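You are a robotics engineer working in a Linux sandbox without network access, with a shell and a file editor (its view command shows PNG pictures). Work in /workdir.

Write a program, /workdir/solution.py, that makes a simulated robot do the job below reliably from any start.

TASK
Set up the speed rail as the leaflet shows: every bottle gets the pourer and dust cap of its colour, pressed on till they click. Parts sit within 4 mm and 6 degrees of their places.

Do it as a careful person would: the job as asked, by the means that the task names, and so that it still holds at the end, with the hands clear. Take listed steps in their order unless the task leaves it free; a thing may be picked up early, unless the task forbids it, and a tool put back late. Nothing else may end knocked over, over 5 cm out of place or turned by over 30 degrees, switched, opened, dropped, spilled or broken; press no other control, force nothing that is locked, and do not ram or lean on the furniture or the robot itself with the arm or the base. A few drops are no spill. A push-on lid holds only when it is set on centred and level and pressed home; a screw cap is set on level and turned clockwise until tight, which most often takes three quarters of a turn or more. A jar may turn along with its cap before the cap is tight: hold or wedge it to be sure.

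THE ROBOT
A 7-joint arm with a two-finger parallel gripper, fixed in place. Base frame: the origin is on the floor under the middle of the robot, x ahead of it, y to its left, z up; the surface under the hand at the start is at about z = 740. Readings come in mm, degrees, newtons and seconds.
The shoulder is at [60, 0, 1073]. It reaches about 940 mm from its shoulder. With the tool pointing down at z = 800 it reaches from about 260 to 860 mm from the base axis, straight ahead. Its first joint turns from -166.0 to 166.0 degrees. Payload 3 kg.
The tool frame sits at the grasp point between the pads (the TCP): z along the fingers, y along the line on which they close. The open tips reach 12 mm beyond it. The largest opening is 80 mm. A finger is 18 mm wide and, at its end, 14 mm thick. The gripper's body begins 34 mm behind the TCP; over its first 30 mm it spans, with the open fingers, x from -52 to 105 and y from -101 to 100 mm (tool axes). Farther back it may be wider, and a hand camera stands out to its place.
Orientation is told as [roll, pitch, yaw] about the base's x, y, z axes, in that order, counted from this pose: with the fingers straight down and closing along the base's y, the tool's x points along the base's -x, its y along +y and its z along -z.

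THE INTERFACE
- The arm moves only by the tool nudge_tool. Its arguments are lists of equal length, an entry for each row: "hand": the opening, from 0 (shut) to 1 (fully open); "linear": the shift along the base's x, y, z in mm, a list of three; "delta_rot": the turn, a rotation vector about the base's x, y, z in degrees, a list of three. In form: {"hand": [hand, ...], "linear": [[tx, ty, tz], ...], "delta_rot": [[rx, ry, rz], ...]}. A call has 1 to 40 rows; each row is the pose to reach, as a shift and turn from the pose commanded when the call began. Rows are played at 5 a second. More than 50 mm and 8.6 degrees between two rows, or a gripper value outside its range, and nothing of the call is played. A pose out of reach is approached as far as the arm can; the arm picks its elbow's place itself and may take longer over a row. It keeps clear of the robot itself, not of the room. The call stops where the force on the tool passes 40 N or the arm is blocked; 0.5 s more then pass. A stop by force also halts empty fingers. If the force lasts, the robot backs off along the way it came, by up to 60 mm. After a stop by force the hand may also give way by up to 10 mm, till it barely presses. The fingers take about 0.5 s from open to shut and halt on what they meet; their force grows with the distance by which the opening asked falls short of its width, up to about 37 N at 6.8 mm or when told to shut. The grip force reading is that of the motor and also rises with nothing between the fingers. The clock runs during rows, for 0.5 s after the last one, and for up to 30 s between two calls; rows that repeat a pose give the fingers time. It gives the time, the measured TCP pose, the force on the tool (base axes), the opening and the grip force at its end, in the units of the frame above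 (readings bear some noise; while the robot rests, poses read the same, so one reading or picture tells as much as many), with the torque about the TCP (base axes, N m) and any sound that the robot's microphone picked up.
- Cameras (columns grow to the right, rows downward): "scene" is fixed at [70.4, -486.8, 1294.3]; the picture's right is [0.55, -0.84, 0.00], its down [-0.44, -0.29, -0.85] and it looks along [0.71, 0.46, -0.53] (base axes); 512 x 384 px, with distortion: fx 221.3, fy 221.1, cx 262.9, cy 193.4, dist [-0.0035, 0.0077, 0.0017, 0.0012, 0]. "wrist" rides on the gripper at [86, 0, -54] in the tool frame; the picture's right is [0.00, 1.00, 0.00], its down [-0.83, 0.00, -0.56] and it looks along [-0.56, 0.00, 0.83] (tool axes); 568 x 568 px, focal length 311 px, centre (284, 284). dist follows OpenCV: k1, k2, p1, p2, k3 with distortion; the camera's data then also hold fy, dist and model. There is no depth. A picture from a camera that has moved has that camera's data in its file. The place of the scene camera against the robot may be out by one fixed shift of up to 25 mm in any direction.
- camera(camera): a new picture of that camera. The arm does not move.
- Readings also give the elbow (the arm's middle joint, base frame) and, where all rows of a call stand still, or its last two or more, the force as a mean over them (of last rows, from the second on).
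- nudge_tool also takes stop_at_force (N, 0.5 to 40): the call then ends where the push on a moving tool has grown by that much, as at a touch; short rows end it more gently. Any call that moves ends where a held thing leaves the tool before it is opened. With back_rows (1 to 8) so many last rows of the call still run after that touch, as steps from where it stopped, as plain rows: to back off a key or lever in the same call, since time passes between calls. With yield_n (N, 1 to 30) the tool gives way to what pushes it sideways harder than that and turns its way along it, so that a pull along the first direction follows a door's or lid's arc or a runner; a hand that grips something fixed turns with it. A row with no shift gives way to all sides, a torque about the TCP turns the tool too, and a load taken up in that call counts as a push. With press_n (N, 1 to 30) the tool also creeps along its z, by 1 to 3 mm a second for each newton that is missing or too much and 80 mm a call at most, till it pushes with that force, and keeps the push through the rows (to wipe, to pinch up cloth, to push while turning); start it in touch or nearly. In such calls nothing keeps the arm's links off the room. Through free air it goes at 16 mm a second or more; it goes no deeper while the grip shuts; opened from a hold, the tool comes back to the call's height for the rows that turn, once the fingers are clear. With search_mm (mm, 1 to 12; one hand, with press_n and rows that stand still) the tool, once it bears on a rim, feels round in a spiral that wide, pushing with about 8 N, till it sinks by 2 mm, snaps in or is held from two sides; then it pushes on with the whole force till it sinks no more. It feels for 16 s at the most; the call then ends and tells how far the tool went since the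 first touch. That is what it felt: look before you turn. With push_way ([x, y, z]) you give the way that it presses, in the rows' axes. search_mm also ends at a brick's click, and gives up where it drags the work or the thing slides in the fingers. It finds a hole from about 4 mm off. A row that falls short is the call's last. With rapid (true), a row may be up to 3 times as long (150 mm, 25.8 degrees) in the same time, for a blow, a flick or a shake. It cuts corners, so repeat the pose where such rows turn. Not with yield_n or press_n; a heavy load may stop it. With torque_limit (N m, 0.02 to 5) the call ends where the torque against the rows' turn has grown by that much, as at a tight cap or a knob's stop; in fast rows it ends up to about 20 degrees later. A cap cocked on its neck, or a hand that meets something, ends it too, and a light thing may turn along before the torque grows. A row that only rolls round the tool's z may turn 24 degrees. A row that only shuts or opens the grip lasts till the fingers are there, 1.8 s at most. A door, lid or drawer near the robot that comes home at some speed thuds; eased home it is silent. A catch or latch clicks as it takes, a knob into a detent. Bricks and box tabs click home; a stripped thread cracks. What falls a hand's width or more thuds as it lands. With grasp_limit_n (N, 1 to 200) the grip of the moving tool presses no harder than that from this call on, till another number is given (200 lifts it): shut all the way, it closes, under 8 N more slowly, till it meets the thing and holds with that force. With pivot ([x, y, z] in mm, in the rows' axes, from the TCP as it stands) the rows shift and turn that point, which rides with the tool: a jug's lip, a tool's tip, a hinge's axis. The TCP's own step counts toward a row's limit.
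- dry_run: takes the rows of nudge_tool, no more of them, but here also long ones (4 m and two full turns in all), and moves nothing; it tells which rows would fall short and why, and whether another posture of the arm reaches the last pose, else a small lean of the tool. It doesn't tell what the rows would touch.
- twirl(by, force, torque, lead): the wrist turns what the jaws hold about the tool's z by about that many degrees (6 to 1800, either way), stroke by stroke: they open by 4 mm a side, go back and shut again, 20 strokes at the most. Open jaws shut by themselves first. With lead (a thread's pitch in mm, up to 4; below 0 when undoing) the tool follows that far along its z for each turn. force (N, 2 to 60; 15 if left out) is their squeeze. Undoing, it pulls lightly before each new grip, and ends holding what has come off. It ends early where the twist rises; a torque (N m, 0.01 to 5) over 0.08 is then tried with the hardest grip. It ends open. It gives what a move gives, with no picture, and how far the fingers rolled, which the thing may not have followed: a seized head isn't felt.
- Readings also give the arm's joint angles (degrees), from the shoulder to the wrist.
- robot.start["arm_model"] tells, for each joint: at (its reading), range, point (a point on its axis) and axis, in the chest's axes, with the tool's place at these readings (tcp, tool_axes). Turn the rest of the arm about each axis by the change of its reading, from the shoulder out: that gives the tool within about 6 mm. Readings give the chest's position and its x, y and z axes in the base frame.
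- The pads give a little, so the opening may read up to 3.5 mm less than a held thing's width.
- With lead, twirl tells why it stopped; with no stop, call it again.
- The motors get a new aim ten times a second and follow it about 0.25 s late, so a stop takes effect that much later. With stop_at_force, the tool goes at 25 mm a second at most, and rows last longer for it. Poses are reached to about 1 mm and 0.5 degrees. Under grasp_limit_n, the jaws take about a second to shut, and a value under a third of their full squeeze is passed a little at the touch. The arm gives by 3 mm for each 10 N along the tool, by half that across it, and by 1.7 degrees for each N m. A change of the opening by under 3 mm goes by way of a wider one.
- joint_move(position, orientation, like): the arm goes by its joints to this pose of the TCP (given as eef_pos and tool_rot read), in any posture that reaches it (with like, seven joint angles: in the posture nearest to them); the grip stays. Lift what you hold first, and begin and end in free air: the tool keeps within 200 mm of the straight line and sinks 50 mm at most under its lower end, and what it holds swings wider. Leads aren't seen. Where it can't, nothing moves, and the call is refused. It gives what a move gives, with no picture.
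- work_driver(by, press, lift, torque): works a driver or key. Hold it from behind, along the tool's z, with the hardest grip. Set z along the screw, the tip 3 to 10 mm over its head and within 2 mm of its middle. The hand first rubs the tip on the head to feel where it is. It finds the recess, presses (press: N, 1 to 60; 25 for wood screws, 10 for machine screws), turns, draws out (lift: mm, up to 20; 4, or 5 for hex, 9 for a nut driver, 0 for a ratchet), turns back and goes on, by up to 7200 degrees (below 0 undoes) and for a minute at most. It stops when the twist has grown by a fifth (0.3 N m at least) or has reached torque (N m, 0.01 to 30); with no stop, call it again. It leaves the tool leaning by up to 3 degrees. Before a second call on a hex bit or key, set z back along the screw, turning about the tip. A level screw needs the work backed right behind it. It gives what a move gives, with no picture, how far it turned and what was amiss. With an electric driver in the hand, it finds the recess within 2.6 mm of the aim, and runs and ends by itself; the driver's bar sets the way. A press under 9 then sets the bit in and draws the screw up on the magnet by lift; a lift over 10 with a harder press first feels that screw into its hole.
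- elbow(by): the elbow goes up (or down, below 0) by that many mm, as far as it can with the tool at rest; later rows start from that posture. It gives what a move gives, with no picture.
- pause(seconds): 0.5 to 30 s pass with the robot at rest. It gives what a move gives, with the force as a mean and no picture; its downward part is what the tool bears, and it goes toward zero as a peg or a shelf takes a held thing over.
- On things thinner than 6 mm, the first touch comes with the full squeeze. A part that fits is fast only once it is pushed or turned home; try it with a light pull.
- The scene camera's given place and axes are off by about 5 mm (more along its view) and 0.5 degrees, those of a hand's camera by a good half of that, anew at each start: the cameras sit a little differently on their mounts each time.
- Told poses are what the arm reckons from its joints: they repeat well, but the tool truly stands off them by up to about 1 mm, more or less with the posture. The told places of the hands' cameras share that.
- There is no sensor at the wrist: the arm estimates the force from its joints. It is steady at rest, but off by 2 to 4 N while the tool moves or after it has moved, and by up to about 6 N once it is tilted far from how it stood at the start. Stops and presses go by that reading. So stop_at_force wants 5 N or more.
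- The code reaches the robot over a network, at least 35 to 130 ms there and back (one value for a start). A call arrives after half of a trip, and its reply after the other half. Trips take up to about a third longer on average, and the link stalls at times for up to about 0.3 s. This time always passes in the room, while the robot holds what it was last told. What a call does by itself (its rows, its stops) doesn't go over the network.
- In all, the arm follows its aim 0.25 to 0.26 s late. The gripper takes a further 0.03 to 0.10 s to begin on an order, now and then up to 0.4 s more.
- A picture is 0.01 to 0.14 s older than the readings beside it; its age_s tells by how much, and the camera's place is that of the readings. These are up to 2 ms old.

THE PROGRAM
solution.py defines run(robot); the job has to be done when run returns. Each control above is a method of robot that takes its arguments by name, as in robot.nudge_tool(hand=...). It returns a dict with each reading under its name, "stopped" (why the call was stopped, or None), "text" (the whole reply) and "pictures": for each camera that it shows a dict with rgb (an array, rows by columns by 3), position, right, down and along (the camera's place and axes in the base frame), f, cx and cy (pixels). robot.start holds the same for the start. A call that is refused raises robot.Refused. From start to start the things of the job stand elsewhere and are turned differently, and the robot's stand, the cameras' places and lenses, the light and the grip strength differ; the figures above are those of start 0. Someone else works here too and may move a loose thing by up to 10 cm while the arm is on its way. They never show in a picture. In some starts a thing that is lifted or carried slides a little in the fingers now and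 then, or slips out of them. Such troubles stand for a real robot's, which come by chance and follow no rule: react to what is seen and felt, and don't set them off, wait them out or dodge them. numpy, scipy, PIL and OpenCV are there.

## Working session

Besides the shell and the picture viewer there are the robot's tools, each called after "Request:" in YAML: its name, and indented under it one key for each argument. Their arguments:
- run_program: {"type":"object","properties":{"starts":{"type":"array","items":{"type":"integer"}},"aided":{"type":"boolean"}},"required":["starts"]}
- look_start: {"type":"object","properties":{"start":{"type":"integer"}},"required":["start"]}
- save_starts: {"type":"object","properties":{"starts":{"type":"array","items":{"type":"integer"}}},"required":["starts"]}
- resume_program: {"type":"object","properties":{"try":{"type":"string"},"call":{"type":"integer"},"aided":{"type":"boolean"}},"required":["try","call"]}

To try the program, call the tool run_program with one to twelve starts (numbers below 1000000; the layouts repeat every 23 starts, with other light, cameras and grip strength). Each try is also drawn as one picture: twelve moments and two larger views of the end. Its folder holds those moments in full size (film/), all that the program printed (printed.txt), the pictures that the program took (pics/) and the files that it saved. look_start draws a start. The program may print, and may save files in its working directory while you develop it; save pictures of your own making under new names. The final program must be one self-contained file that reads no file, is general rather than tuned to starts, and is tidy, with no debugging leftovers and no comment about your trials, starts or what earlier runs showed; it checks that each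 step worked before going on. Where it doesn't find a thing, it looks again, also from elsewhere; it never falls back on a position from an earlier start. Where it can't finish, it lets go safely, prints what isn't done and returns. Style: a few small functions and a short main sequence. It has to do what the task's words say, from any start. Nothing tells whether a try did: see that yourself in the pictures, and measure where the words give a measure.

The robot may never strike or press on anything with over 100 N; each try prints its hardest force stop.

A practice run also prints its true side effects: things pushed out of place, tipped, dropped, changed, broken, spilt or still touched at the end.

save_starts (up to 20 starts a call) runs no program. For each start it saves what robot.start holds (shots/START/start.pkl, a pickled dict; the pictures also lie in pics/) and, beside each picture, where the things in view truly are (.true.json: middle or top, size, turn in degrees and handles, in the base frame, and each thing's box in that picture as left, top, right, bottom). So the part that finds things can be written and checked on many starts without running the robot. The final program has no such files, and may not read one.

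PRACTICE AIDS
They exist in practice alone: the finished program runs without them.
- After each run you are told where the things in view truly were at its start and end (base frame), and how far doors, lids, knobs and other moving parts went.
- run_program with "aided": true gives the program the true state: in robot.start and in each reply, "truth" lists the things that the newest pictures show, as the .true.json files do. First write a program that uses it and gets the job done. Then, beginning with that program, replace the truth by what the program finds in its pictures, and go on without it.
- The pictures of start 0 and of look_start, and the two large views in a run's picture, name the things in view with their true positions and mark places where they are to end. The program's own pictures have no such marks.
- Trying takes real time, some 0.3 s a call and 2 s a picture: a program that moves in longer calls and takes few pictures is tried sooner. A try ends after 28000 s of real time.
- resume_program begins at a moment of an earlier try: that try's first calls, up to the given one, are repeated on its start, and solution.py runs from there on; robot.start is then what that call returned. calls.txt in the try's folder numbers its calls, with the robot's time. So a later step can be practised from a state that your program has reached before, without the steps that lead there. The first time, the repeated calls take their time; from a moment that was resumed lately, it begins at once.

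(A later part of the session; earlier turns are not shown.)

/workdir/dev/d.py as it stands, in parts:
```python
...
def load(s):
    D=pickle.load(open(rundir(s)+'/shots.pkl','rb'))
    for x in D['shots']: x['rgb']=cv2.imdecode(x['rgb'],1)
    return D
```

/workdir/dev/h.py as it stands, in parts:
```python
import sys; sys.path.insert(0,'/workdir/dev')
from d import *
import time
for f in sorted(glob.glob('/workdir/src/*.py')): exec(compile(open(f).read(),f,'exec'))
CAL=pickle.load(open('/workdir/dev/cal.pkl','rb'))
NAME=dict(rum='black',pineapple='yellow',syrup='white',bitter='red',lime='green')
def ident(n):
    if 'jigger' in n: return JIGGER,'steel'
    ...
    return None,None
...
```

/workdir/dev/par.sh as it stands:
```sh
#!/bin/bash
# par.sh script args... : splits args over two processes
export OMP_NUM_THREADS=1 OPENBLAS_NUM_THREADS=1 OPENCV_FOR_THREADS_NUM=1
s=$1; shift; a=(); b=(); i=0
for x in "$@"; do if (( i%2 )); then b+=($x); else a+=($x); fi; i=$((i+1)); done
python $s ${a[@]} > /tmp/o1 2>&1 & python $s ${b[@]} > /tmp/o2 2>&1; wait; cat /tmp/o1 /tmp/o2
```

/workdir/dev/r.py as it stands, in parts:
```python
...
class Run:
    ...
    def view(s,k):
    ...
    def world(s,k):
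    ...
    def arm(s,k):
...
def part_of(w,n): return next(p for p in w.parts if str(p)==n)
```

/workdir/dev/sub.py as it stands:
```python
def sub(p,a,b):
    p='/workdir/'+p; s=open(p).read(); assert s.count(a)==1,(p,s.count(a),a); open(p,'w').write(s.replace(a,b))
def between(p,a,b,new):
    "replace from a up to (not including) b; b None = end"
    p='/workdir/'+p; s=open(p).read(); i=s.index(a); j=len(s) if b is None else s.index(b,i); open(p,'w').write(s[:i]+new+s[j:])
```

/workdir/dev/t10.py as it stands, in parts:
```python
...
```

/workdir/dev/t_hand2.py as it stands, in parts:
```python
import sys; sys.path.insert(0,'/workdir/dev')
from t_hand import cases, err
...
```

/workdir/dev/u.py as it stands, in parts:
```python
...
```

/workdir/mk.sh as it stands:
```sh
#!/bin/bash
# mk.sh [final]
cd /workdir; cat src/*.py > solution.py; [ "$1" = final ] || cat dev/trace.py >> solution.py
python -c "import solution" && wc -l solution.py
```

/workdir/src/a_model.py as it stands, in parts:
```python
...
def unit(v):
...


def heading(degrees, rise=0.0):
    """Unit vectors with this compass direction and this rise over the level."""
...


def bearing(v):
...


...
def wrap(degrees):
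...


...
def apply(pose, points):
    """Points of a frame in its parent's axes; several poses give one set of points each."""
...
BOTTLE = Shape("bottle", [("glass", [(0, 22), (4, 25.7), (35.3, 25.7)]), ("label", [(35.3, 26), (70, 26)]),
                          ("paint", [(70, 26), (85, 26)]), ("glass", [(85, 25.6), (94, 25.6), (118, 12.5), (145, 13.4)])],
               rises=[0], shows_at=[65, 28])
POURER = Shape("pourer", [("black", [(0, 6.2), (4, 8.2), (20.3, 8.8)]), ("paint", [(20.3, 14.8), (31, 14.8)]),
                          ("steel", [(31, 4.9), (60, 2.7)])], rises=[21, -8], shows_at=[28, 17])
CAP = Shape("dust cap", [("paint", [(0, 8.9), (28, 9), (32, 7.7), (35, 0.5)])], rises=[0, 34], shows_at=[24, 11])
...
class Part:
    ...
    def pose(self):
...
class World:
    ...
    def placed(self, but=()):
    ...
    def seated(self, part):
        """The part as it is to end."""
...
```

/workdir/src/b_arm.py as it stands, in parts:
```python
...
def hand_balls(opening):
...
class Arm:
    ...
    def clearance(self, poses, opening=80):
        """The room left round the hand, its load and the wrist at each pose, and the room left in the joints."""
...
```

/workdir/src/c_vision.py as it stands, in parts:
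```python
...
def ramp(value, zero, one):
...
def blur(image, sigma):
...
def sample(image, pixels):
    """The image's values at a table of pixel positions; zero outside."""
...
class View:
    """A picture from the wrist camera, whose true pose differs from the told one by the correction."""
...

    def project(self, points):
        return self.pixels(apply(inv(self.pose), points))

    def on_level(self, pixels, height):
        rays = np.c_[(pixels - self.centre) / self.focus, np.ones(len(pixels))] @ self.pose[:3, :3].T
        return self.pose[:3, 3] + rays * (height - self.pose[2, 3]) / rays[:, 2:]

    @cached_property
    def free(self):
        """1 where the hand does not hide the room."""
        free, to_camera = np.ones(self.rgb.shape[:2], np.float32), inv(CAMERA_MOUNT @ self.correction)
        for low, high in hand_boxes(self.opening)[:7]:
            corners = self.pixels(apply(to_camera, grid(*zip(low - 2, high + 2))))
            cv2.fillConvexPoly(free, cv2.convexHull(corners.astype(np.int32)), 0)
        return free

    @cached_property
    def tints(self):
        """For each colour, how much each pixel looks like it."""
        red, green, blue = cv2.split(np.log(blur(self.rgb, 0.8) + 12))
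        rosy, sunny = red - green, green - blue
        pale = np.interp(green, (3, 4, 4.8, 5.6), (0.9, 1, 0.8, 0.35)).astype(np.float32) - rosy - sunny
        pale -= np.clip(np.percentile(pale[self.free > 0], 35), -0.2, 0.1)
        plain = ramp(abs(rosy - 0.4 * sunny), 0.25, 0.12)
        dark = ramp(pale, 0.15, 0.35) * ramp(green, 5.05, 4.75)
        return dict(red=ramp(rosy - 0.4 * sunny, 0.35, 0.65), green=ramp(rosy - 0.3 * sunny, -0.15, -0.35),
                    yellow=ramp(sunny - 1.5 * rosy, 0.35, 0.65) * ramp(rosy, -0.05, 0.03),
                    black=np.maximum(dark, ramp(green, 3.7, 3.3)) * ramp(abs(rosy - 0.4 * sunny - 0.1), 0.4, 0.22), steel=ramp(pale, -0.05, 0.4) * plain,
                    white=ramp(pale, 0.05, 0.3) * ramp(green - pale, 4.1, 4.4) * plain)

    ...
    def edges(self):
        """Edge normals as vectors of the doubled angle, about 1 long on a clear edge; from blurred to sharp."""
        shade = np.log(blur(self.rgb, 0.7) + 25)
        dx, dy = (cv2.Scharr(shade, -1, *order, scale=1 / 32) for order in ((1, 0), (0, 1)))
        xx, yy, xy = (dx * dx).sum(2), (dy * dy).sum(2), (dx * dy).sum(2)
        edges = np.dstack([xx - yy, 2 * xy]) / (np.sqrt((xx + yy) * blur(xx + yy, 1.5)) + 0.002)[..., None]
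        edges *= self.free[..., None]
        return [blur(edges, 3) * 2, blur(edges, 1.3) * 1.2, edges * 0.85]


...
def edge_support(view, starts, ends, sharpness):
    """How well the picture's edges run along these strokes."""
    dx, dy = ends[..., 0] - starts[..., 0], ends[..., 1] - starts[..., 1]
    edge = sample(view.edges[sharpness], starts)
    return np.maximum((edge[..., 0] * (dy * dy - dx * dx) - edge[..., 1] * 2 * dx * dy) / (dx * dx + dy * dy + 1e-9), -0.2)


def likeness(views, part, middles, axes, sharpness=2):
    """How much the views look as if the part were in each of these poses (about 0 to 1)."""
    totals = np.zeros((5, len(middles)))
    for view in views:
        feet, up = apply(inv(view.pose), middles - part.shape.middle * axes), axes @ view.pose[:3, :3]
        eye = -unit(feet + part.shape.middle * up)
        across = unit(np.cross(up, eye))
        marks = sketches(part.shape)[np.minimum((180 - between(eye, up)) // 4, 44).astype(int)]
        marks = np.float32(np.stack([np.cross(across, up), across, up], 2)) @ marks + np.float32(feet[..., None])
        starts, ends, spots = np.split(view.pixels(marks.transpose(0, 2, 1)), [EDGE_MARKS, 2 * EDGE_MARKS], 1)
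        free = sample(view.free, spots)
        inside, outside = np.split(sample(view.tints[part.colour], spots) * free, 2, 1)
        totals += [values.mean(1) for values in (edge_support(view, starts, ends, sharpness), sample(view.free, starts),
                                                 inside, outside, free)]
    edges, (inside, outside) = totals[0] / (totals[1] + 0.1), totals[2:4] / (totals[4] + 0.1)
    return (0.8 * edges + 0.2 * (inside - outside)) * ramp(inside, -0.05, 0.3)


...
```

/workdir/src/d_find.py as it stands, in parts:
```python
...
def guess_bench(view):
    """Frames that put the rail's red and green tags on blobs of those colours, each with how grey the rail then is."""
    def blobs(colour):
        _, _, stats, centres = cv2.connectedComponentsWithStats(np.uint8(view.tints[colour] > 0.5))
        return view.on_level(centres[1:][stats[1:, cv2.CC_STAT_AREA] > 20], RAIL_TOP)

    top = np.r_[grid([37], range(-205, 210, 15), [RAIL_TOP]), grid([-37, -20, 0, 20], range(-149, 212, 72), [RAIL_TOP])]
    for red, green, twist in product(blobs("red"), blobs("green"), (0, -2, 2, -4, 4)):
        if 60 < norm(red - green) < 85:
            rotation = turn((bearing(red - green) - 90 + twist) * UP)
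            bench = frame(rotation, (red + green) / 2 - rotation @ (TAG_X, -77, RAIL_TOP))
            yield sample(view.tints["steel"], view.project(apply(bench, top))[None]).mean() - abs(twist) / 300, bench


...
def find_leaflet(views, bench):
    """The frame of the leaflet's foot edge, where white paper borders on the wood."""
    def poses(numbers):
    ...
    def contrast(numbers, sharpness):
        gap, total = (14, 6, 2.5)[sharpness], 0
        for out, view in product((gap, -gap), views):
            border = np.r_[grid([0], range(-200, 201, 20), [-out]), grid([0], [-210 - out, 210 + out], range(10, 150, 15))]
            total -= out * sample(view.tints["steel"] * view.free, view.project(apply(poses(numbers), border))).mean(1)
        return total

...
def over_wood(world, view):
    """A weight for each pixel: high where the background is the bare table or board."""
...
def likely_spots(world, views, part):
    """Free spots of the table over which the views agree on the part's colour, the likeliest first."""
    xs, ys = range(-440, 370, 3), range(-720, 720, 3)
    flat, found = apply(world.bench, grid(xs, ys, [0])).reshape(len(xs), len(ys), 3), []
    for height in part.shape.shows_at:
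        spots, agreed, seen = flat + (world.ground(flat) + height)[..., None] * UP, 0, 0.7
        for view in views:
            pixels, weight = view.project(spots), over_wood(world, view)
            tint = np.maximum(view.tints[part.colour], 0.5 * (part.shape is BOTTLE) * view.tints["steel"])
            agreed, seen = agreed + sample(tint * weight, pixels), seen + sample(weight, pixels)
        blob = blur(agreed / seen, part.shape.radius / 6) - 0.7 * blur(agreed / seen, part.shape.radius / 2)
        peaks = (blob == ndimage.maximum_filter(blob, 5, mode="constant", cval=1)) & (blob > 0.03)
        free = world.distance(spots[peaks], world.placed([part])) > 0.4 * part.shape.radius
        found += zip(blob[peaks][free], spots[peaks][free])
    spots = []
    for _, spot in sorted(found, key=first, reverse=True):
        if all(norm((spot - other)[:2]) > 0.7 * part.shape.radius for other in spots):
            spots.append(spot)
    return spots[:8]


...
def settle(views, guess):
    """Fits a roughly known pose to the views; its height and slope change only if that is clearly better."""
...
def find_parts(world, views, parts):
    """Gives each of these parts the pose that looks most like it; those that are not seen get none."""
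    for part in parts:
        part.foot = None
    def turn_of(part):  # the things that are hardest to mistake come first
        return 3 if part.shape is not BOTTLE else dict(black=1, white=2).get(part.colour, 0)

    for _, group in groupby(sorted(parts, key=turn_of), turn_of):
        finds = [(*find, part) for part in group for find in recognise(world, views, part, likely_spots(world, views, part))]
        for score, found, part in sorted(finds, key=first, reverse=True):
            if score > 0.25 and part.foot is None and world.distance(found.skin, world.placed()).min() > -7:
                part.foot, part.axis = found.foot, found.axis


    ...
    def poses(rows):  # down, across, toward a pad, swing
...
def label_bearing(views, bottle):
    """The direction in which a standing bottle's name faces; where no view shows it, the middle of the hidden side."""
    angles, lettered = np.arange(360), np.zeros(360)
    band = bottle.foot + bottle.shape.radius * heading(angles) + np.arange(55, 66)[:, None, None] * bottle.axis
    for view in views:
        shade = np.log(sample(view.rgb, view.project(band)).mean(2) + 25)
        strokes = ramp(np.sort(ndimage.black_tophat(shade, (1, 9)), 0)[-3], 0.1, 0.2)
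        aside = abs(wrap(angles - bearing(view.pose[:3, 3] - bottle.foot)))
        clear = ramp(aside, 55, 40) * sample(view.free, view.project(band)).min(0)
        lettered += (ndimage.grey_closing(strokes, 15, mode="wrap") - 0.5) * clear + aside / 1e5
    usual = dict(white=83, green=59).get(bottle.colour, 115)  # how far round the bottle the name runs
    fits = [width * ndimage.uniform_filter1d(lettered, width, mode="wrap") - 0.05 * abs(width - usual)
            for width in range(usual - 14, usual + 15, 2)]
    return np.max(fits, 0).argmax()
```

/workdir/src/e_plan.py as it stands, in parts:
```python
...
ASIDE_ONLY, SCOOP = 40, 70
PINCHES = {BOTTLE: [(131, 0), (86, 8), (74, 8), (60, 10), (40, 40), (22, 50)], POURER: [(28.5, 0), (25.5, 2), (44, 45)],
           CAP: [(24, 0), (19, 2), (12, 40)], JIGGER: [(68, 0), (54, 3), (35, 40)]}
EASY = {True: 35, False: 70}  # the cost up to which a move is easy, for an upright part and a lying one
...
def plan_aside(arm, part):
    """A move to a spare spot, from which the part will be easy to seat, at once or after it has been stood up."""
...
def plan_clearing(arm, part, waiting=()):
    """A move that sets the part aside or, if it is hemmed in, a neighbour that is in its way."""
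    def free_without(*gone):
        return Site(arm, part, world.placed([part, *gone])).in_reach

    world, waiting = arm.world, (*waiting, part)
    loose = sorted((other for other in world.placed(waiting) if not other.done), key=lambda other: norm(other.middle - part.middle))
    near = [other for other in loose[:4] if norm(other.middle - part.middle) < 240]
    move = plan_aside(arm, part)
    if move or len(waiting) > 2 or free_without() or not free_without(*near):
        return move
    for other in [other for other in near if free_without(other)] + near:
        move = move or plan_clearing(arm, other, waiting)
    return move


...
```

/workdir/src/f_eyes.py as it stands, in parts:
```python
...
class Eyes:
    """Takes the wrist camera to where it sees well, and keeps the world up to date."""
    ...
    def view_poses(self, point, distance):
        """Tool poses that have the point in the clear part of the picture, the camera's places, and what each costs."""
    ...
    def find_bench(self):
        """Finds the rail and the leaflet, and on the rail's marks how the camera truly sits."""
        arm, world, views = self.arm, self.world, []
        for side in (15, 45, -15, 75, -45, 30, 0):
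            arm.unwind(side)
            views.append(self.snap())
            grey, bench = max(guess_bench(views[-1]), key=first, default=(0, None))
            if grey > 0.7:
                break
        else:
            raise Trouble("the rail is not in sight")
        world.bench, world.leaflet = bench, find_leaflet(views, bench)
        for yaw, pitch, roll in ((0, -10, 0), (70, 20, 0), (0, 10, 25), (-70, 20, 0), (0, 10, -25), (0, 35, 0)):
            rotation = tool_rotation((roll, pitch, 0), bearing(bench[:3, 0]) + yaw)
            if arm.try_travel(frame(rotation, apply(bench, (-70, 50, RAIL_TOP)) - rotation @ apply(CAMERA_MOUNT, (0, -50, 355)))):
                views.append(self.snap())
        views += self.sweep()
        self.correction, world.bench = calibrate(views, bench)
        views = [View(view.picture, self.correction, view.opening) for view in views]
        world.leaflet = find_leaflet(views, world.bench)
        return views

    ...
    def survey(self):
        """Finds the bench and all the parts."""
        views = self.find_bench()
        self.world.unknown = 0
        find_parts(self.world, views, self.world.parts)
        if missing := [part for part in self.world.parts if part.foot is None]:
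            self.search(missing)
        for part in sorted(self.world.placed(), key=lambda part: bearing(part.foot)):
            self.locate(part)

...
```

```bash
cd /workdir/dev; cat > /tmp/e.py <<'E'
import sys; sys.path.insert(0,'/workdir/dev')
from sub import *
sub('src/e_plan.py','''(60, 10), (40, 40), (22, 50)], POURER: [(28.5, 0), (25.5, 2), (44, 45)],
           CAP''','''(60, 10), (40, 40), (22, 50), (10, 60)], POURER: [(28.5, 0), (25.5, 2), (44, 45)],
           CAP''')
between('src/e_plan.py','    loose = sorted((other for other in world.placed(waiting)','    move = plan_aside(arm, part)\n    if move or','''    gaps = [(norm((part.skin - other.middle)[:, :2], axis=1).min(), other) for other in world.placed(waiting) if not other.done]
    near = [other for gap, other in sorted(gaps, key=first) if gap < 220]
''')
E
python /tmp/e.py; time timeout 570 ./par.sh t11.py 13 22 1 3 6 9 10 11 12 14 15 16 17 18 20 21 0 4 7 > /tmp/o3; grep -v "SEAT" /tmp/o3| cut -c1-150
```

```text
13
   stage red dust cap [ 148. -315.] L10 -> [-262.  -76.] L-14 h18 sl-80 off9.7 cost 106+63+25 lean 45 op 7 5s
   seat black bottle [ 143. -371.] L-0 -> [-227. -265.] L-151 h40 sl120 off5.5 cost 48+60+34 lean 36 op 16 6s
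   seat red bottle [ 97. 412.] L84 -> [-334.  257.] L36 h60 sl-100 off0.0 cost 10+31+9 lean 17 op 16 6s
   moves 23 61s
1
   stage black dust cap [-173.  -12.] L175 -> [-275.  270.] L33 h24 sl-90 off5.5 cost 8+16+5 lean 0 op 16 5s
   seat black bottle [  10. -400.] L-91 -> [-290. -320.] h60 sl70 off3.0 cost 14+32+35 lean 26 op 16 5s
   moves 21 20s
6
   moves 17 7s
10
   moves 18 9s
12
   stage white pourer [ 110. -142.] -> [-290.  -20.] h28 sl20 off0.0 cost 0+16+6 lean 20 op 16 1s
   moves 18 10s
15
   stage red dust cap [-102.   63.] -> [-305.  340.] h24 sl30 off5.5 cost 8+29+11 lean 30 op 16 2s
   moves 17 4s
17
   stage green pourer [138. 239.] -> [-305.  140.] h28 sl20 off0.0 cost 0+20+7 lean 20 op 16 2s
   seat red bottle [ -5. 393.] L89 -> [-392.  468.] L-6 h60 sl-90 off0.0 cost 10+10+4 lean 1 op 16 5s
   moves 20 14s
20
   moves 18 6s
0
   moves 15 3s
7
   stage steel jigger [  15. -387.] L-91 -> [-287. -160.] L73 h54 sl120 off5.5 cost 11+41+12 lean 34 op 15 5s
   moves 19 11s
22
   stage black dust cap [ 135. -272.] -> [-305. -200.] h24 sl-20 off0.0 cost 0+26+10 lean 19 op 16 2s
   seat green bottle [153. 244.] L-1 -> [-361. -320.] L-56 h10 sl-100 off3.0 cost 64+81+60 lean 17 op 16 5s
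   moves 19 10s
3
   stage white pourer [-170. -105.] L-168 -> [-305.  340.] h28 sl50 off5.5 cost 8+39+21 lean 24 op 16 6s
   stage red dust cap [-168.  -90.] L173 -> [-296.  -25.] L-120 h24 sl80 off5.5 cost 8+16+13 lean 10 op 16 6s
   seat black bottle [ 146. -305.] L2 -> [-347. -465.] L4 h22 sl-110 off0.0 cost 50+22+20 lean 19 op 16 5s
   moves 21 23s
9
   seat black bottle [ -47. -403.] L-83 -> [-249. -403.] L-167 h60 sl110 off3.0 cost 14+32+8 lean 24 op 16 5s
   moves 19 15s
11
   stage yellow dust cap [ 167. -308.] -> [-320. -240.] h24 sl50 off3.0 cost 4+51+26 lean 50 op 16 1s
   moves 22 33s
14
   stage black pourer [142. 246.] -> [-305.  140.] h44 sl-20 off0.0 cost 45+36+10 lean 20 op 16 3s
   stage green dust cap [124. -55.] L-0 -> [-292. -180.] L-0 h20 sl-62 off9.3 cost 93+37+17 lean 12 op 8 5s
   moves 19 13s
16
   moves 18 10s
18
   stage yellow pourer [-162.  164.] L-180 -> [-315.  312.] L-26 h28 sl100 off3.0 cost 4+5+17 lean 1 op 16 8s
   seat black bottle [  15. -395.] L-90 -> [-256. -246.] L-152 h60 sl110 off3.0 cost 14+22+9 lean 21 op 16 6s
   moves 19 19s
21
   seat green bottle [ 37. 407.] L84 -> [-392.  463.] L-3 h60 sl-90 off0.0 cost 10+8+4 lean 0 op 16 5s
   moves 20 15s
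4
   stage yellow dust cap [ 135. -244.] -> [-320. -120.] h24 sl40 off0.0 cost 0+33+18 lean 40 op 16 3s
   moves 17 5s
real	2m24.923s
user	4m45.826s
sys	0m0.744s
```

```bash
cd /workdir; ./mk.sh
```

```text
1527 solution.py
```

Request:
run_program:
  starts: [2,5,8,9,10,11,12,13,14,16,19,22]
  aided: true

```text
start 2: the program did not end by itself; ended at 93 s after 69 calls; force stops 0; side effects: none; picture: runs/016_start2/film.png
truly, at the start (base frame, mm): small rum bottle middle [780.0, -384.0, 766.0], turned 3.0 degrees; small pineapple bottle middle [597.0, 411.0, 822.0], turned -48.0 degrees; small syrup bottle middle [885.0, -197.0, 765.0], turned -88.0 degrees; small bitter bottle middle [451.0, 304.0, 812.0], turned -33.0 degrees; small lime bottle middle [639.0, 505.0, 812.0], turned 177.0 degrees; short jigger middle [762.0, -43.0, 791.0], turned -135.0 degrees; black pourer middle [766.0, 65.0, 780.0], turned -44.0 degrees; black dust cap middle [578.0, 106.0, 768.0], turned 56.0 degrees; yellow pourer middle [704.0, 441.0, 780.0], turned -109.0 degrees; yellow dust cap middle [688.0, -314.0, 758.0], turned 156.0 degrees; white pourer middle [461.0, 232.0, 770.0], turned 176.0 degrees; white dust cap middle [471.0, 93.0, 758.0], turned 60.0 degrees; red pourer middle [805.0, 357.0, 770.0], turned 140.0 degrees; red dust cap middle [474.0, -177.0, 749.0], turned 89.0 degrees; green pourer middle [683.0, 336.0, 780.0], turned -94.0 degrees; green dust cap middle [632.0, -219.0, 768.0], turned -43.0 degrees
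truly, at the end (base frame, mm): small rum bottle middle [780.0, -384.0, 766.0], turned 3.0 degrees; small pineapple bottle middle [597.0, 411.0, 822.0], turned -48.0 degrees; small syrup bottle middle [885.0, -197.0, 765.0], turned -88.0 degrees; small bitter bottle middle [451.0, 304.0, 812.0], turned -33.0 degrees; small lime bottle middle [639.0, 505.0, 812.0], turned 177.0 degrees; short jigger middle [762.0, -43.0, 791.0], turned -135.0 degrees; black pourer middle [766.0, 65.0, 780.0], turned -44.0 degrees; black dust cap middle [578.0, 106.0, 768.0], turned 56.0 degrees; yellow pourer middle [704.0, 441.0, 780.0], turned -109.0 degrees; yellow dust cap middle [688.0, -314.0, 758.0], turned 156.0 degrees; white pourer middle [461.0, 232.0, 770.0], turned 176.0 degrees; white dust cap middle [471.0, 93.0, 758.0], turned 60.0 degrees; red pourer middle [805.0, 357.0, 770.0], turned 140.0 degrees; red dust cap middle [474.0, -177.0, 749.0], turned 89.0 degrees; green pourer middle [683.0, 336.0, 780.0], turned -94.0 degrees; green dust cap middle [632.0, -219.0, 768.0], turned -43.0 degrees

start 5: the simulator could not run this start; take another

start 8: the program did not end by itself; ended at 93 s after 69 calls; force stops 0; side effects: none; picture: runs/016_start8/film.png
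truly, at the start (base frame, mm): small rum bottle middle [660.0, -256.0, 822.0], turned 41.0 degrees; small pineapple bottle middle [691.0, 569.0, 766.0], turned -2.0 degrees; small syrup bottle middle [535.0, -255.0, 822.0], turned 74.0 degrees; small bitter bottle middle [781.0, 434.0, 822.0], turned -119.0 degrees; small lime bottle middle [697.0, 355.0, 822.0], turned -53.0 degrees; short jigger middle [743.0, 15.0, 791.0], turned -162.0 degrees; black pourer middle [629.0, 387.0, 780.0], turned 16.0 degrees; black dust cap middle [579.0, -163.0, 768.0], turned 111.0 degrees; yellow pourer middle [480.0, 373.0, 770.0], turned 50.0 degrees; yellow dust cap middle [746.0, -341.0, 758.0], turned 46.0 degrees; white pourer middle [478.0, 293.0, 770.0], turned -110.0 degrees; white dust cap middle [777.0, 173.0, 768.0], turned 142.0 degrees; red pourer middle [587.0, 117.0, 767.0], turned 74.0 degrees; red dust cap middle [706.0, -341.0, 758.0], turned 41.0 degrees; green pourer middle [616.0, 490.0, 770.0], turned -126.0 degrees; green dust cap middle [448.0, 4.0, 758.0], turned -54.0 degrees
truly, at the end (base frame, mm): small rum bottle middle [660.0, -256.0, 822.0], turned 41.0 degrees; small pineapple bottle middle [691.0, 569.0, 766.0], turned -2.0 degrees; small syrup bottle middle [535.0, -255.0, 822.0], turned 74.0 degrees; small bitter bottle middle [781.0, 434.0, 822.0], turned -119.0 degrees; small lime bottle middle [697.0, 355.0, 822.0], turned -53.0 degrees; short jigger middle [743.0, 15.0, 791.0], turned -162.0 degrees; black pourer middle [629.0, 387.0, 780.0], turned 16.0 degrees; black dust cap middle [579.0, -163.0, 768.0], turned 111.0 degrees; yellow pourer middle [480.0, 373.0, 770.0], turned 50.0 degrees; yellow dust cap middle [746.0,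 -341.0, 758.0], turned 46.0 degrees; white pourer middle [478.0, 293.0, 770.0], turned -110.0 degrees; white dust cap middle [777.0, 173.0, 768.0], turned 142.0 degrees; red pourer middle [587.0, 117.0, 767.0], turned 74.0 degrees; red dust cap middle [706.0, -341.0, 758.0], turned 41.0 degrees; green pourer middle [616.0, 490.0, 770.0], turned -126.0 degrees; green dust cap middle [448.0, 4.0, 758.0], turned -54.0 degrees

start 9: the simulator could not run this start; take another

start 10: the simulator could not run this start; take another

start 11: the simulator could not run this start; take another

start 12: the program ran to its end; ended at 1463 s after 828 calls; force stops 0; side effects: none; picture: runs/016_start12/film.png
truly, at the start (base frame, mm): small rum bottle middle [752.0, 147.0, 822.0], turned -45.0 degrees; small pineapple bottle middle [321.0, 431.0, 812.0], turned -81.0 degrees; small syrup bottle middle [795.0, 226.0, 822.0], turned -83.0 degrees; small bitter bottle middle [252.0, 503.0, 812.0], turned 41.0 degrees; small lime bottle middle [422.0, 766.0, 822.0], turned -37.0 degrees; short jigger middle [565.0, 195.0, 760.0], turned 133.0 degrees; black pourer middle [450.0, 511.0, 780.0], turned 82.0 degrees; black dust cap middle [752.0, 302.0, 768.0], turned -2.0 degrees; yellow pourer middle [511.0, 379.0, 780.0], turned 110.0 degrees; yellow dust cap middle [607.0, 313.0, 768.0], turned 72.0 degrees; white pourer middle [764.0, 466.0, 780.0], turned -121.0 degrees; white dust cap middle [520.0, 457.0, 768.0], turned 120.0 degrees; red pourer middle [309.0, 648.0, 780.0], turned -145.0 degrees; red dust cap middle [729.0, 254.0, 768.0], turned 24.0 degrees; green pourer middle [359.0, 823.0, 770.0], turned 164.0 degrees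; green dust cap middle [652.0, 539.0, 768.0], turned 50.0 degrees
truly, at the end (base frame, mm): small rum bottle middle [465.0, 614.0, 830.0], turned -51.0 degrees; small pineapple bottle middle [517.0, 564.0, 830.0], turned -41.0 degrees; small syrup bottle middle [568.0, 512.0, 830.0], turned -46.0 degrees; small bitter bottle middle [618.0, 463.0, 830.0], turned -45.0 degrees; small lime bottle middle [670.0, 411.0, 830.0], turned -43.0 degrees; short jigger middle [716.0, 363.0, 799.0], turned -78.0 degrees; black pourer middle [465.0, 614.0, 912.0], turned 97.0 degrees; black dust cap middle [465.0, 614.0, 932.0], turned -62.0 degrees; yellow pourer middle [517.0, 564.0, 912.0], turned 74.0 degrees; yellow dust cap middle [517.0, 564.0, 932.0], turned 70.0 degrees; white pourer middle [568.0, 512.0, 912.0], turned 25.0 degrees; white dust cap middle [568.0, 512.0, 932.0], turned 126.0 degrees; red pourer middle [618.0, 463.0, 912.0], turned 158.0 degrees; red dust cap middle [618.0, 463.0, 932.0], turned 17.0 degrees; green pourer middle [670.0, 411.0, 912.0], turned -146.0 degrees; green dust cap middle [670.0, 411.0, 932.0], turned 3.0 degrees
Trying again: the steel jigger slipped from the fingers.
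The speed rail is set up.

start 13: the simulator could not run this start; take another

start 14: the program ran to its end; ended at 1556 s after 907 calls; force stops 0; side effects: none; picture: runs/016_start14/film.png
truly, at the start (base frame, mm): small rum bottle middle [830.0, -105.0, 812.0], turned -50.0 degrees; small pineapple bottle middle [466.0, 214.0, 812.0], turned 14.0 degrees; small syrup bottle middle [746.0, 16.0, 822.0], turned 3.0 degrees; small bitter bottle middle [576.0, 523.0, 822.0], turned 117.0 degrees; small lime bottle middle [702.0, 479.0, 822.0], turned -62.0 degrees; short jigger middle [603.0, -219.0, 781.0], turned -170.0 degrees; black pourer middle [802.0, 427.0, 770.0], turned 176.0 degrees; black dust cap middle [738.0, 239.0, 768.0], turned -32.0 degrees; yellow pourer middle [676.0, 610.0, 770.0], turned -115.0 degrees; yellow dust cap middle [467.0, -89.0, 758.0], turned 19.0 degrees; white pourer middle [479.0, 500.0, 770.0], turned 146.0 degrees; white dust cap middle [580.0, 163.0, 768.0], turned -22.0 degrees; red pourer middle [455.0, 107.0, 770.0], turned 91.0 degrees; red dust cap middle [731.0, -223.0, 758.0], turned -125.0 degrees; green pourer middle [586.0, 261.0, 767.0], turned -175.0 degrees; green dust cap middle [798.0, 125.0, 759.0], turned 91.0 degrees
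truly, at the end (base frame, mm): small rum bottle middle [663.0, 355.0, 830.0], turned -84.0 degrees; small pineapple bottle middle [664.0, 284.0, 830.0], turned -90.0 degrees; small syrup bottle middle [664.0, 211.0, 830.0], turned -89.0 degrees; small bitter bottle middle [663.0, 138.0, 830.0], turned -91.0 degrees; small lime bottle middle [665.0, 66.0, 830.0], turned -88.0 degrees; short jigger middle [664.0, 1.0, 799.0], turned 165.0 degrees; black pourer middle [663.0, 355.0, 912.0], turned 28.0 degrees; black dust cap middle [663.0, 355.0, 932.0], turned -62.0 degrees; yellow pourer middle [664.0, 284.0, 912.0], turned -9.0 degrees; yellow dust cap middle [664.0, 284.0, 932.0], turned 55.0 degrees; white pourer middle [664.0, 211.0, 912.0], turned -158.0 degrees; white dust cap middle [664.0, 211.0, 932.0], turned -25.0 degrees; red pourer middle [663.0, 138.0, 912.0], turned 142.0 degrees; red dust cap middle [663.0, 138.0, 932.0], turned -53.0 degrees; green pourer middle [665.0, 66.0, 912.0], turned -84.0 degrees; green dust cap middle [665.0, 66.0, 932.0], turned -149.0 degrees
The speed rail is set up.

start 16: the program ran to its end; ended at 1294 s after 850 calls; force stops 0; side effects: none; picture: runs/016_start16/film.png
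truly, at the start (base frame, mm): small rum bottle middle [732.0, 70.0, 812.0], turned -169.0 degrees; small pineapple bottle middle [489.0, 747.0, 822.0], turned 102.0 degrees; small syrup bottle middle [592.0, 106.0, 766.0], turned -41.0 degrees; small bitter bottle middle [589.0, 732.0, 812.0], turned -32.0 degrees; small lime bottle middle [428.0, 572.0, 822.0], turned -137.0 degrees; short jigger middle [677.0, 520.0, 791.0], turned -180.0 degrees; black pourer middle [523.0, 241.0, 757.0], turned 116.0 degrees; black dust cap middle [613.0, 366.0, 768.0], turned -141.0 degrees; yellow pourer middle [313.0, 625.0, 770.0], turned -49.0 degrees; yellow dust cap middle [722.0, 251.0, 768.0], turned -127.0 degrees; white pourer middle [380.0, 398.0, 770.0], turned 124.0 degrees; white dust cap middle [619.0, 321.0, 768.0], turned -71.0 degrees; red pourer middle [359.0, 690.0, 770.0], turned -55.0 degrees; red dust cap middle [584.0, 390.0, 768.0], turned -57.0 degrees; green pourer middle [629.0, 579.0, 780.0], turned 159.0 degrees; green dust cap middle [559.0, 197.0, 758.0], turned -44.0 degrees
truly, at the end (base frame, mm): small rum bottle middle [538.0, 544.0, 830.0], turned -43.0 degrees; small pineapple bottle middle [589.0, 493.0, 830.0], turned -43.0 degrees; small syrup bottle middle [638.0, 443.0, 830.0], turned -44.0 degrees; small bitter bottle middle [690.0, 391.0, 830.0], turned -46.0 degrees; small lime bottle middle [741.0, 340.0, 830.0], turned -43.0 degrees; short jigger middle [787.0, 293.0, 799.0], turned 121.0 degrees; black pourer middle [538.0, 544.0, 912.0], turned -121.0 degrees; black dust cap middle [538.0, 544.0, 932.0], turned -164.0 degrees; yellow pourer middle [589.0, 493.0, 912.0], turned -114.0 degrees; yellow dust cap middle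 [589.0, 493.0, 932.0], turned -131.0 degrees; white pourer middle [638.0, 443.0, 912.0], turned 75.0 degrees; white dust cap middle [638.0, 443.0, 932.0], turned -85.0 degrees; red pourer middle [690.0, 391.0, 912.0], turned -118.0 degrees; red dust cap middle [690.0, 391.0, 932.0], turned -46.0 degrees; green pourer middle [741.0, 340.0, 912.0], turned 127.0 degrees; green dust cap middle [741.0, 340.0, 932.0], turned -52.0 degrees
Trying again: the red pourer slipped from the fingers.
The speed rail is set up.

start 19: the program did not end by itself; ended at 95 s after 69 calls; force stops 0; side effects: none; picture: runs/016_start19/film.png
truly, at the start (base frame, mm): small rum bottle middle [841.0, 123.0, 766.0], turned -136.0 degrees; small pineapple bottle middle [267.0, 450.0, 812.0], turned -64.0 degrees; small syrup bottle middle [570.0, 286.0, 822.0], turned 78.0 degrees; small bitter bottle middle [173.0, 548.0, 812.0], turned -159.0 degrees; small lime bottle middle [265.0, 688.0, 822.0], turned 120.0 degrees; short jigger middle [837.0, 423.0, 760.0], turned -45.0 degrees; black pourer middle [352.0, 379.0, 755.0], turned -40.0 degrees; black dust cap middle [703.0, 253.0, 768.0], turned 7.0 degrees; yellow pourer middle [199.0, 648.0, 780.0], turned 148.0 degrees; yellow dust cap middle [733.0, 217.0, 768.0], turned 50.0 degrees; white pourer middle [540.0, 571.0, 780.0], turned -111.0 degrees; white dust cap middle [406.0, 308.0, 758.0], turned -9.0 degrees; red pourer middle [450.0, 693.0, 780.0], turned 51.0 degrees; red dust cap middle [477.0, 245.0, 758.0], turned 149.0 degrees; green pourer middle [448.0, 428.0, 780.0], turned -121.0 degrees; green dust cap middle [651.0, 470.0, 768.0], turned -114.0 degrees
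truly, at the end (base frame, mm): small rum bottle middle [841.0, 123.0, 766.0], turned -136.0 degrees; small pineapple bottle middle [267.0, 450.0, 812.0], turned -64.0 degrees; small syrup bottle middle [570.0, 286.0, 822.0], turned 78.0 degrees; small bitter bottle middle [173.0, 548.0, 812.0], turned -159.0 degrees; small lime bottle middle [265.0, 688.0, 822.0], turned 120.0 degrees; short jigger middle [837.0, 423.0, 760.0], turned -45.0 degrees; black pourer middle [352.0, 379.0, 755.0], turned -40.0 degrees; black dust cap middle [703.0, 253.0, 768.0], turned 7.0 degrees; yellow pourer middle [199.0, 648.0, 780.0], turned 148.0 degrees; yellow dust cap middle [733.0, 217.0, 768.0], turned 50.0 degrees; white pourer middle [540.0, 571.0, 780.0], turned -111.0 degrees; white dust cap middle [406.0, 308.0, 758.0], turned -9.0 degrees; red pourer middle [450.0, 693.0, 780.0], turned 51.0 degrees; red dust cap middle [477.0, 245.0, 758.0], turned 149.0 degrees; green pourer middle [448.0, 428.0, 780.0], turned -121.0 degrees; green dust cap middle [651.0, 470.0, 768.0], turned -114.0 degrees

start 22: the simulator could not run this start; take another
```

```bash
cd /workdir
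ls runs/016_start2 runs/016_start5 2>&1 | head -20; cat runs/016_start2/printed.txt | tail -5; tail -3 runs/016_start2/log.txt; cat > /tmp/t.py <<'E'
import sys,resource; sys.path.insert(0,'/workdir/dev')
from r import *
def mem(): return resource.getrusage(resource.RUSAGE_SELF).ru_maxrss//1024
R=Run('016_start12');print('loaded',mem());R.shots=R.shots[:40]
vs=[R.view(k) for k,x in enumerate(R.shots) if x['n']<=72];print(len(vs),mem())
w=R.world(30);t0=time.time()
find_leaflet(vs,w.bench);print('leaflet',mem(),time.time()-t0)
find_parts(w,vs,w.parts);print('parts',mem(),time.time()-t0)
a=R.arm(30);e=Eyes(a);p,ey,c=e.view_poses(w.parts[0].foot,200);a.clearance(p);print('look',mem(),len(p),len(hand_balls(80)),time.time()-t0)
E
python /tmp/t.py
```

```text
runs/016_start2:
calls.txt
film
film.png
log.txt
pics
printed.txt
solution.py

runs/016_start5:
log.txt
pics
printed.txt
solution.py
   2     3    0   > joint_move {}   None F [-0.6, 0.9, 0.3] w 79.9 at [475.1, 111.8, 1149.8] 
  69    92    6  find_bench = 23 [659.7  80.    0. ] [-1.9 -1.   4.5] leaflet [151.5 -16.4 740. ]
loaded 187
21 210
leaflet 416 0.7946465015411377
parts 567 22.053362369537354
look 584 810 298 22.20974373817444
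```

```bash
cd /workdir/dev; cat > /tmp/e.py <<'E'
import sys; sys.path.insert(0,'/workdir/dev')
from sub import *
sub('src/c_vision.py','"""For each colour, how much each pixel looks like it."""','"""For each colour, how much each pixel looks like it, from 0 to 255."""')
between('src/c_vision.py','        return dict(red=ramp(rosy','    @cached_property\n    def edges','''        tints = dict(red=ramp(rosy - 0.4 * sunny, 0.35, 0.65),
                     green=ramp(rosy - 0.3 * sunny, -0.15, -0.35),
                     yellow=ramp(sunny - 1.5 * rosy, 0.35, 0.65) * ramp(rosy, -0.05, 0.03),
                     black=np.maximum(dark, ramp(green, 3.7, 3.3)) * ramp(abs(rosy - 0.4 * sunny - 0.1), 0.4, 0.22),
                     white=ramp(pale, 0.05, 0.3) * ramp(green - pale, 4.1, 4.4) * plain,
                     steel=ramp(pale, -0.05, 0.4) * plain)
        return {colour: np.uint8(255 * tint * self.free) for colour, tint in tints.items()}

    def tint(self, colour, pixels):
        return sample(self.tints[colour], pixels) / np.float32(255)

''')
sub('src/c_vision.py','about 1 long on a clear edge','about 1000 long on a clear edge')
sub('src/c_vision.py','return [blur(edges, 3) * 2, blur(edges, 1.3) * 1.2, edges * 0.85]','return np.int16([blur(edges, 3) * 2000, blur(edges, 1.3) * 1200, edges * 850])')
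sub('src/c_vision.py','edge = sample(view.edges[sharpness], starts)\n','edge = sample(view.edges[sharpness], starts) / np.float32(1000)\n')
sub('src/c_vision.py','np.split(sample(view.tints[part.colour], spots) * free, 2, 1)','np.split(view.tint(part.colour, spots), 2, 1)')
sub('src/c_vision.py','''        free = sample(view.free, spots)
''','')
sub('src/c_vision.py','inside, outside, free)]','inside, outside, sample(view.free, spots))]')
sub('src/d_find.py','view.tints[colour] > 0.5','view.tints[colour] > 127')
sub('src/d_find.py','sample(view.tints["steel"], view.project(apply(bench, top))[None])','view.tint("steel", view.project(apply(bench, top))[None])')
sub('src/d_find.py','sample(view.tints["steel"] * view.free, view.project(apply(poses(numbers), border)))','view.tint("steel", view.project(apply(poses(numbers), border)))')
between('src/d_find.py','            pixels, weight = view.project(spots), over_wood','        blob = blur(agreed','''            pixels = view.project(spots)
            weight = sample(over_wood(world, view), pixels)
            tint = np.maximum(view.tint(part.colour, pixels), view.tint("steel", pixels) / 2 * (part.shape is BOTTLE))
            agreed, seen = agreed + tint * weight, seen + weight
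''')
between('src/d_find.py','''    for part in parts:
        part.foot = None
    def turn_of''','    for _, group in groupby','''    def turn_of(part):  # the things that are hardest to mistake come first
        return 3 if part.shape is not BOTTLE else dict(black=1, white=2).get(part.colour, 0)

    for part in parts:
        part.foot = None
''')
sub('src/f_eyes.py','''        views = self.find_bench()
        self.world.unknown = 0
        find_parts(self.world, views, self.world.parts)
''','''        find_parts(self.world, self.find_bench(), self.world.parts)
''')
sub('src/f_eyes.py','''        world.leaflet = find_leaflet(views, world.bench)
''','''        world.leaflet, world.unknown = find_leaflet(views, world.bench), 0
''')
sub('src/f_eyes.py','''on the rail's marks how the camera truly sits."""''','''on the rail's marks how the camera truly sits. Gives views of the whole table."""''')
E
python /tmp/e.py; cat >> /tmp/t.py <<'E'
for p,q in zip(w.parts,R.world(39).parts): print(p,(p.foot-q.foot).round(),end='; ')
E
python /tmp/t.py; grep -n "label_bearing\|check_seat = black bottle" ../runs/016_start1[24]/log.txt ../runs/015_start8/log.txt | grep -A1 "black bottle" | cut -c1-180
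```

```text
loaded 187
21 210
leaflet 305 0.6736130714416504
parts 380 22.738361597061157
look 396 810 298 22.884077310562134
black bottle [0. 0. 0.]; yellow bottle [0. 0. 0.]; white bottle [-0.  0.  0.]; red bottle [-0.  0.  0.]; green bottle [-0. -0.  0.]; black pourer [0. 0. 0.]; yellow pourer [-0. -0.  0.]; white pourer [ 0. -0.  0.]; red pourer [0. 0. 0.]; green pourer [-0.  0.  0.]; black dust cap [-0.  0. -0.]; yellow dust cap [-0.  0.  0.]; white dust cap [0. 0. 0.]; red dust cap [-0.  0.  0.]; green dust cap [-0. -0.  0.]; steel jigger [ 0.  0. -1.]; ../runs/016_start12/log.txt:58: 305   593   81   check_seat = black bottle True 0.68 [  4.8 175.5 758. ] tilt 0.0 ERR [1.  1.4 0.5] truetilt 0 yaw -2.0
../runs/016_start12/log.txt:59: 305   593   81   label_bearing = 260
../runs/016_start12/log.txt:62: 325   624   82   check_seat = black bottle True 0.67 [  4.2 175.1 758. ] tilt 0.0 ERR [0.8 1.6 0.5] truetilt 0 yaw -36.0
../runs/016_start12/log.txt:63: 325   624   82   label_bearing = 240
../runs/016_start12/log.txt:66: 345   654   82   check_seat = black bottle True 0.66 [  3.8 175.2 758. ] tilt 0.0 ERR [0.4 1.5 0.5] truetilt 0 yaw -51.0
../runs/016_start12/log.txt:67: 345   654   82   label_bearing = 223
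--
../runs/016_start14/log.txt:72: 352   625   99   check_seat = black bottle True 0.68 [  4.2 174.5 758. ] tilt 0.0 ERR [ 0.4 -0.6  0.5] truetilt 0 yaw -12.0
../runs/016_start14/log.txt:73: 352   625   99   label_bearing = 246
../runs/016_start14/log.txt:76: 372   655  100   check_seat = black bottle True 0.69 [  3.7 175.7 758. ] tilt 0.0 ERR [ 0.8 -0.4  0.5] truetilt 0 yaw -78.0
../runs/016_start14/log.txt:77: 372   655  100   label_bearing = 186
../runs/016_start14/log.txt:80: 392   682  100   check_seat = black bottle True 0.70 [  3.5 174.7 758. ] tilt 0.0 ERR [ 0.6 -0.3  0.5] truetilt 0 yaw -84.0
../runs/016_start14/log.txt:81: 392   682  100   label_bearing = 183
--
../runs/015_start8/log.txt:110: 518   996  568   check_seat = black bottle True 0.69 [  3.9 175.5 758. ] tilt 0.0 ERR [-0.7  0.5  0.5] truetilt 0 yaw 84.0
../runs/015_start8/log.txt:111: 518   996  568   label_bearing = 355
../runs/015_start8/log.txt:114: 538  1030  568   check_seat = black bottle True 0.69 [  3.8 176.  758. ] tilt 0.0 ERR [-0.8  0.9  0.5] truetilt 0 yaw -91.0
../runs/015_start8/log.txt:115: 538  1030  568   label_bearing = 173
../runs/015_start8/log.txt:118: 558  1055  569   check_seat = black bottle True 0.68 [  4.  174.9 758. ] tilt 0.0 ERR [-1.6  0.9  0.5] truetilt 0 yaw -84.0
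../runs/015_start8/log.txt:119: 558  1055  569   label_bearing = 179
```

```bash
cd /workdir/dev; cat > t_label.py <<'E'
# label bearing against truth; collects cases into labels.pkl
import sys; sys.path.insert(0,'/workdir/dev')
from r import *
def collect(runs):
    out=[]
    for run in runs:
        R=Run(run)
        for tag,g in groupby(range(len(R.shots)),lambda k:(R.shots[k]['tag'],[t['yaw'] for t in R.shots[k]['truth'] or [] if (R.shots[k]['tag'] or '').startswith('check_seat') and ident(t['name'])==(BOTTLE,R.shots[k]['tag'].split()[1])])):
            g=list(g);tag,yaw=tag
            if not(tag and tag.startswith('check_seat') and tag.endswith('bottle') and yaw and len(g)>=2): continue
            g=g[:3];w=R.world(g[0]);b=settle([R.view(k) for k in g],w.seated(part_of(w,tag.split(' ',1)[1])))[1]
            out.append((run,R.shots[g[0]]['n'],b.colour,b.foot,b.axis,(yaw[0]-90)%360,[{a:R.shots[k][a] for a in ('rgb','position','right','down','along','f','cx','cy','opening')} for k in g],R.d['C']))
    return out
def views(c): return [View(dict(p,rgb=cv2.imdecode(p['rgb'],1)),c[7],p['opening']) for p in c[6]]
def unroll(v,b,t):
    band=b.foot+26*heading(t+np.arange(-100,100,0.5))+np.arange(76,36,-0.25)[:,None,None]*b.axis
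    im=sample(v.rgb,v.project(band));im[:,abs(wrap(t+np.arange(-100,100,0.5)-bearing(v.pose[:3,3]-b.foot)))>78]=0;im[:8,200]=255;return im
if __name__=='__main__':
    old=pickle.load(open('labels.pkl','rb')) if os.path.exists('labels.pkl') else []
    C=old+collect([r for r in sys.argv[1:] if r not in {c[0] for c in old}]);pickle.dump(C,open('labels.pkl','wb'))
    E={};ims=[]
    for c in C:
        vs=views(c);b=Part(BOTTLE,c[2],c[3],c[4]);e=wrap(label_bearing(vs,b)-c[5])
        off=abs(wrap(c[5]-bearing(sum(unit(v.pose[:3,3]-b.foot) for v in vs))))
        if off<25:
            E.setdefault(c[2],[]).append(round(e))
            if abs(e)>3 and len(vs)==3: ims.append(np.hstack([unroll(v,b,c[5]) for v in vs]))
    for k in E: print(k,E[k])
    if ims: cv2.imwrite('/tmp/a.png',np.vstack(ims[:6])[...,::-1])
E
python t_label.py 013_start1 013_start2 013_start3 013_start4 013_start5 013_start6 015_start8 016_start12 016_start14 016_start16
```

```text
black [0, -1, 0, -5, 0, -3, 0, 0, -1, -6, -7, 6, -5, -6, -3, -3]
white [0, 0, 0, 1, 2, 1, 1, 1, 1, 1, 0, 0, 0, 0]
yellow [-2, -1, -2, -2, -2, -1, -1, -2, -2, -2, -2, -2, 0, -2, -2, -2]
red [0, 0, 1, 0, 0, 1, 0, 1, 0, 0, 0, 0, 1, 0, 0]
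green [-3, -3, -2, -2, -2, -2, -3, -3, -3, 0, -2, -1, -2, -3]
```

View /tmp/a.png

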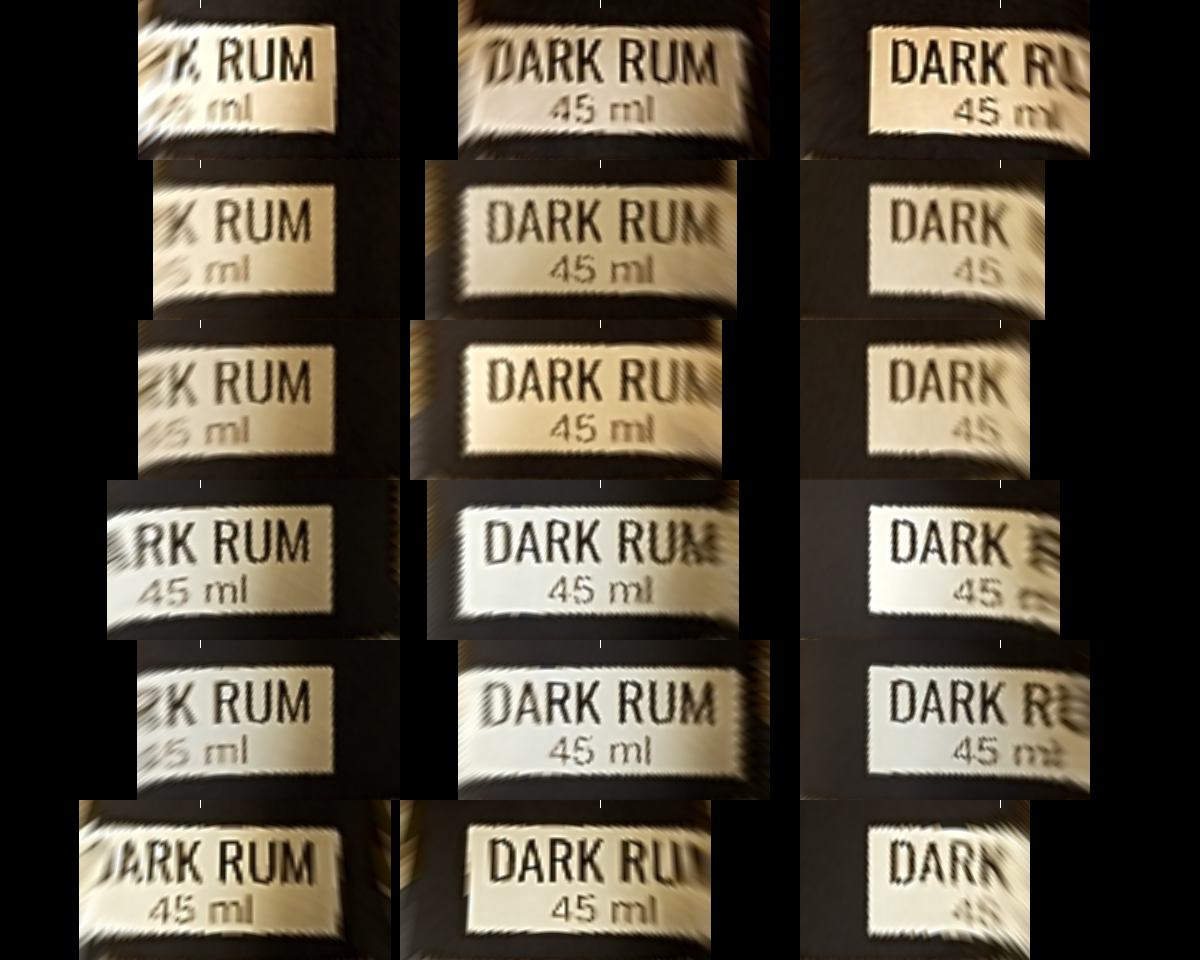

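```bash
cd /workdir/dev; cat > /tmp/e.py <<'E'
import sys; sys.path.insert(0,'/workdir/dev')
from sub import *
sub('src/d_find.py','shade = np.log(sample(view.rgb, view.project(band)).mean(2) + 25)','shade = np.log(np.maximum(sample(view.rgb, view.project(band)).mean(2), 60) + 25)')
E
python /tmp/e.py; python t_label.py; cat > /tmp/t.py <<'E'
import sys; sys.path.insert(0,'/workdir/dev')
from t_label import *
C=pickle.load(open('labels.pkl','rb'))
print([(c[2][0],round(wrap(label_bearing(views(c),Part(BOTTLE,c[2],c[3],c[4]))-c[5]))) for c in C if abs(wrap(c[5]-bearing(sum(unit(v.pose[:3,3]-c[3]) for v in views(c)))))>=25])
E
python /tmp/t.py
```

```text
black [0, -1, 0, 1, 0, 1, 0, 0, -1, 0, 0, 0, 0, 1, 0, -1]
white [0, 0, 0, 1, 2, 1, 1, 1, 1, 1, 0, 0, 0, 0]
yellow [-2, -1, -2, -2, -2, -1, -1, -2, -2, -2, -2, -2, 0, -2, 2, -2]
red [0, 0, 1, 0, 0, 0, 0, 1, 0, 0, 0, 0, 1, 0, 0]
green [-3, -3, -2, -2, -2, -2, -3, -3, -3, 0, -2, -2, -2, -3]
[('b', -2), ('w', 1), ('g', 9), ('b', -3), ('y', 3), ('g', 0), ('b', 2), ('y', -3), ('w', 2), ('r', -22), ('r', 0), ('g', -7), ('b', -3), ('y', -7), ('r', 2), ('g', 17), ('b', 0), ('y', -10), ('w', 0), ('r', -1), ('b', -4), ('y', 16), ('w', -2), ('r', -2), ('g', -9), ('b', 1), ('w', -19), ('g', -2), ('b', 1), ('y', -4), ('r', 0), ('g', -2), ('b', 1), ('y', 31), ('w', 3), ('r', 12), ('g', -2), ('w', -1), ('b', -2), ('y', 4), ('r', 1), ('g', -26)]
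```

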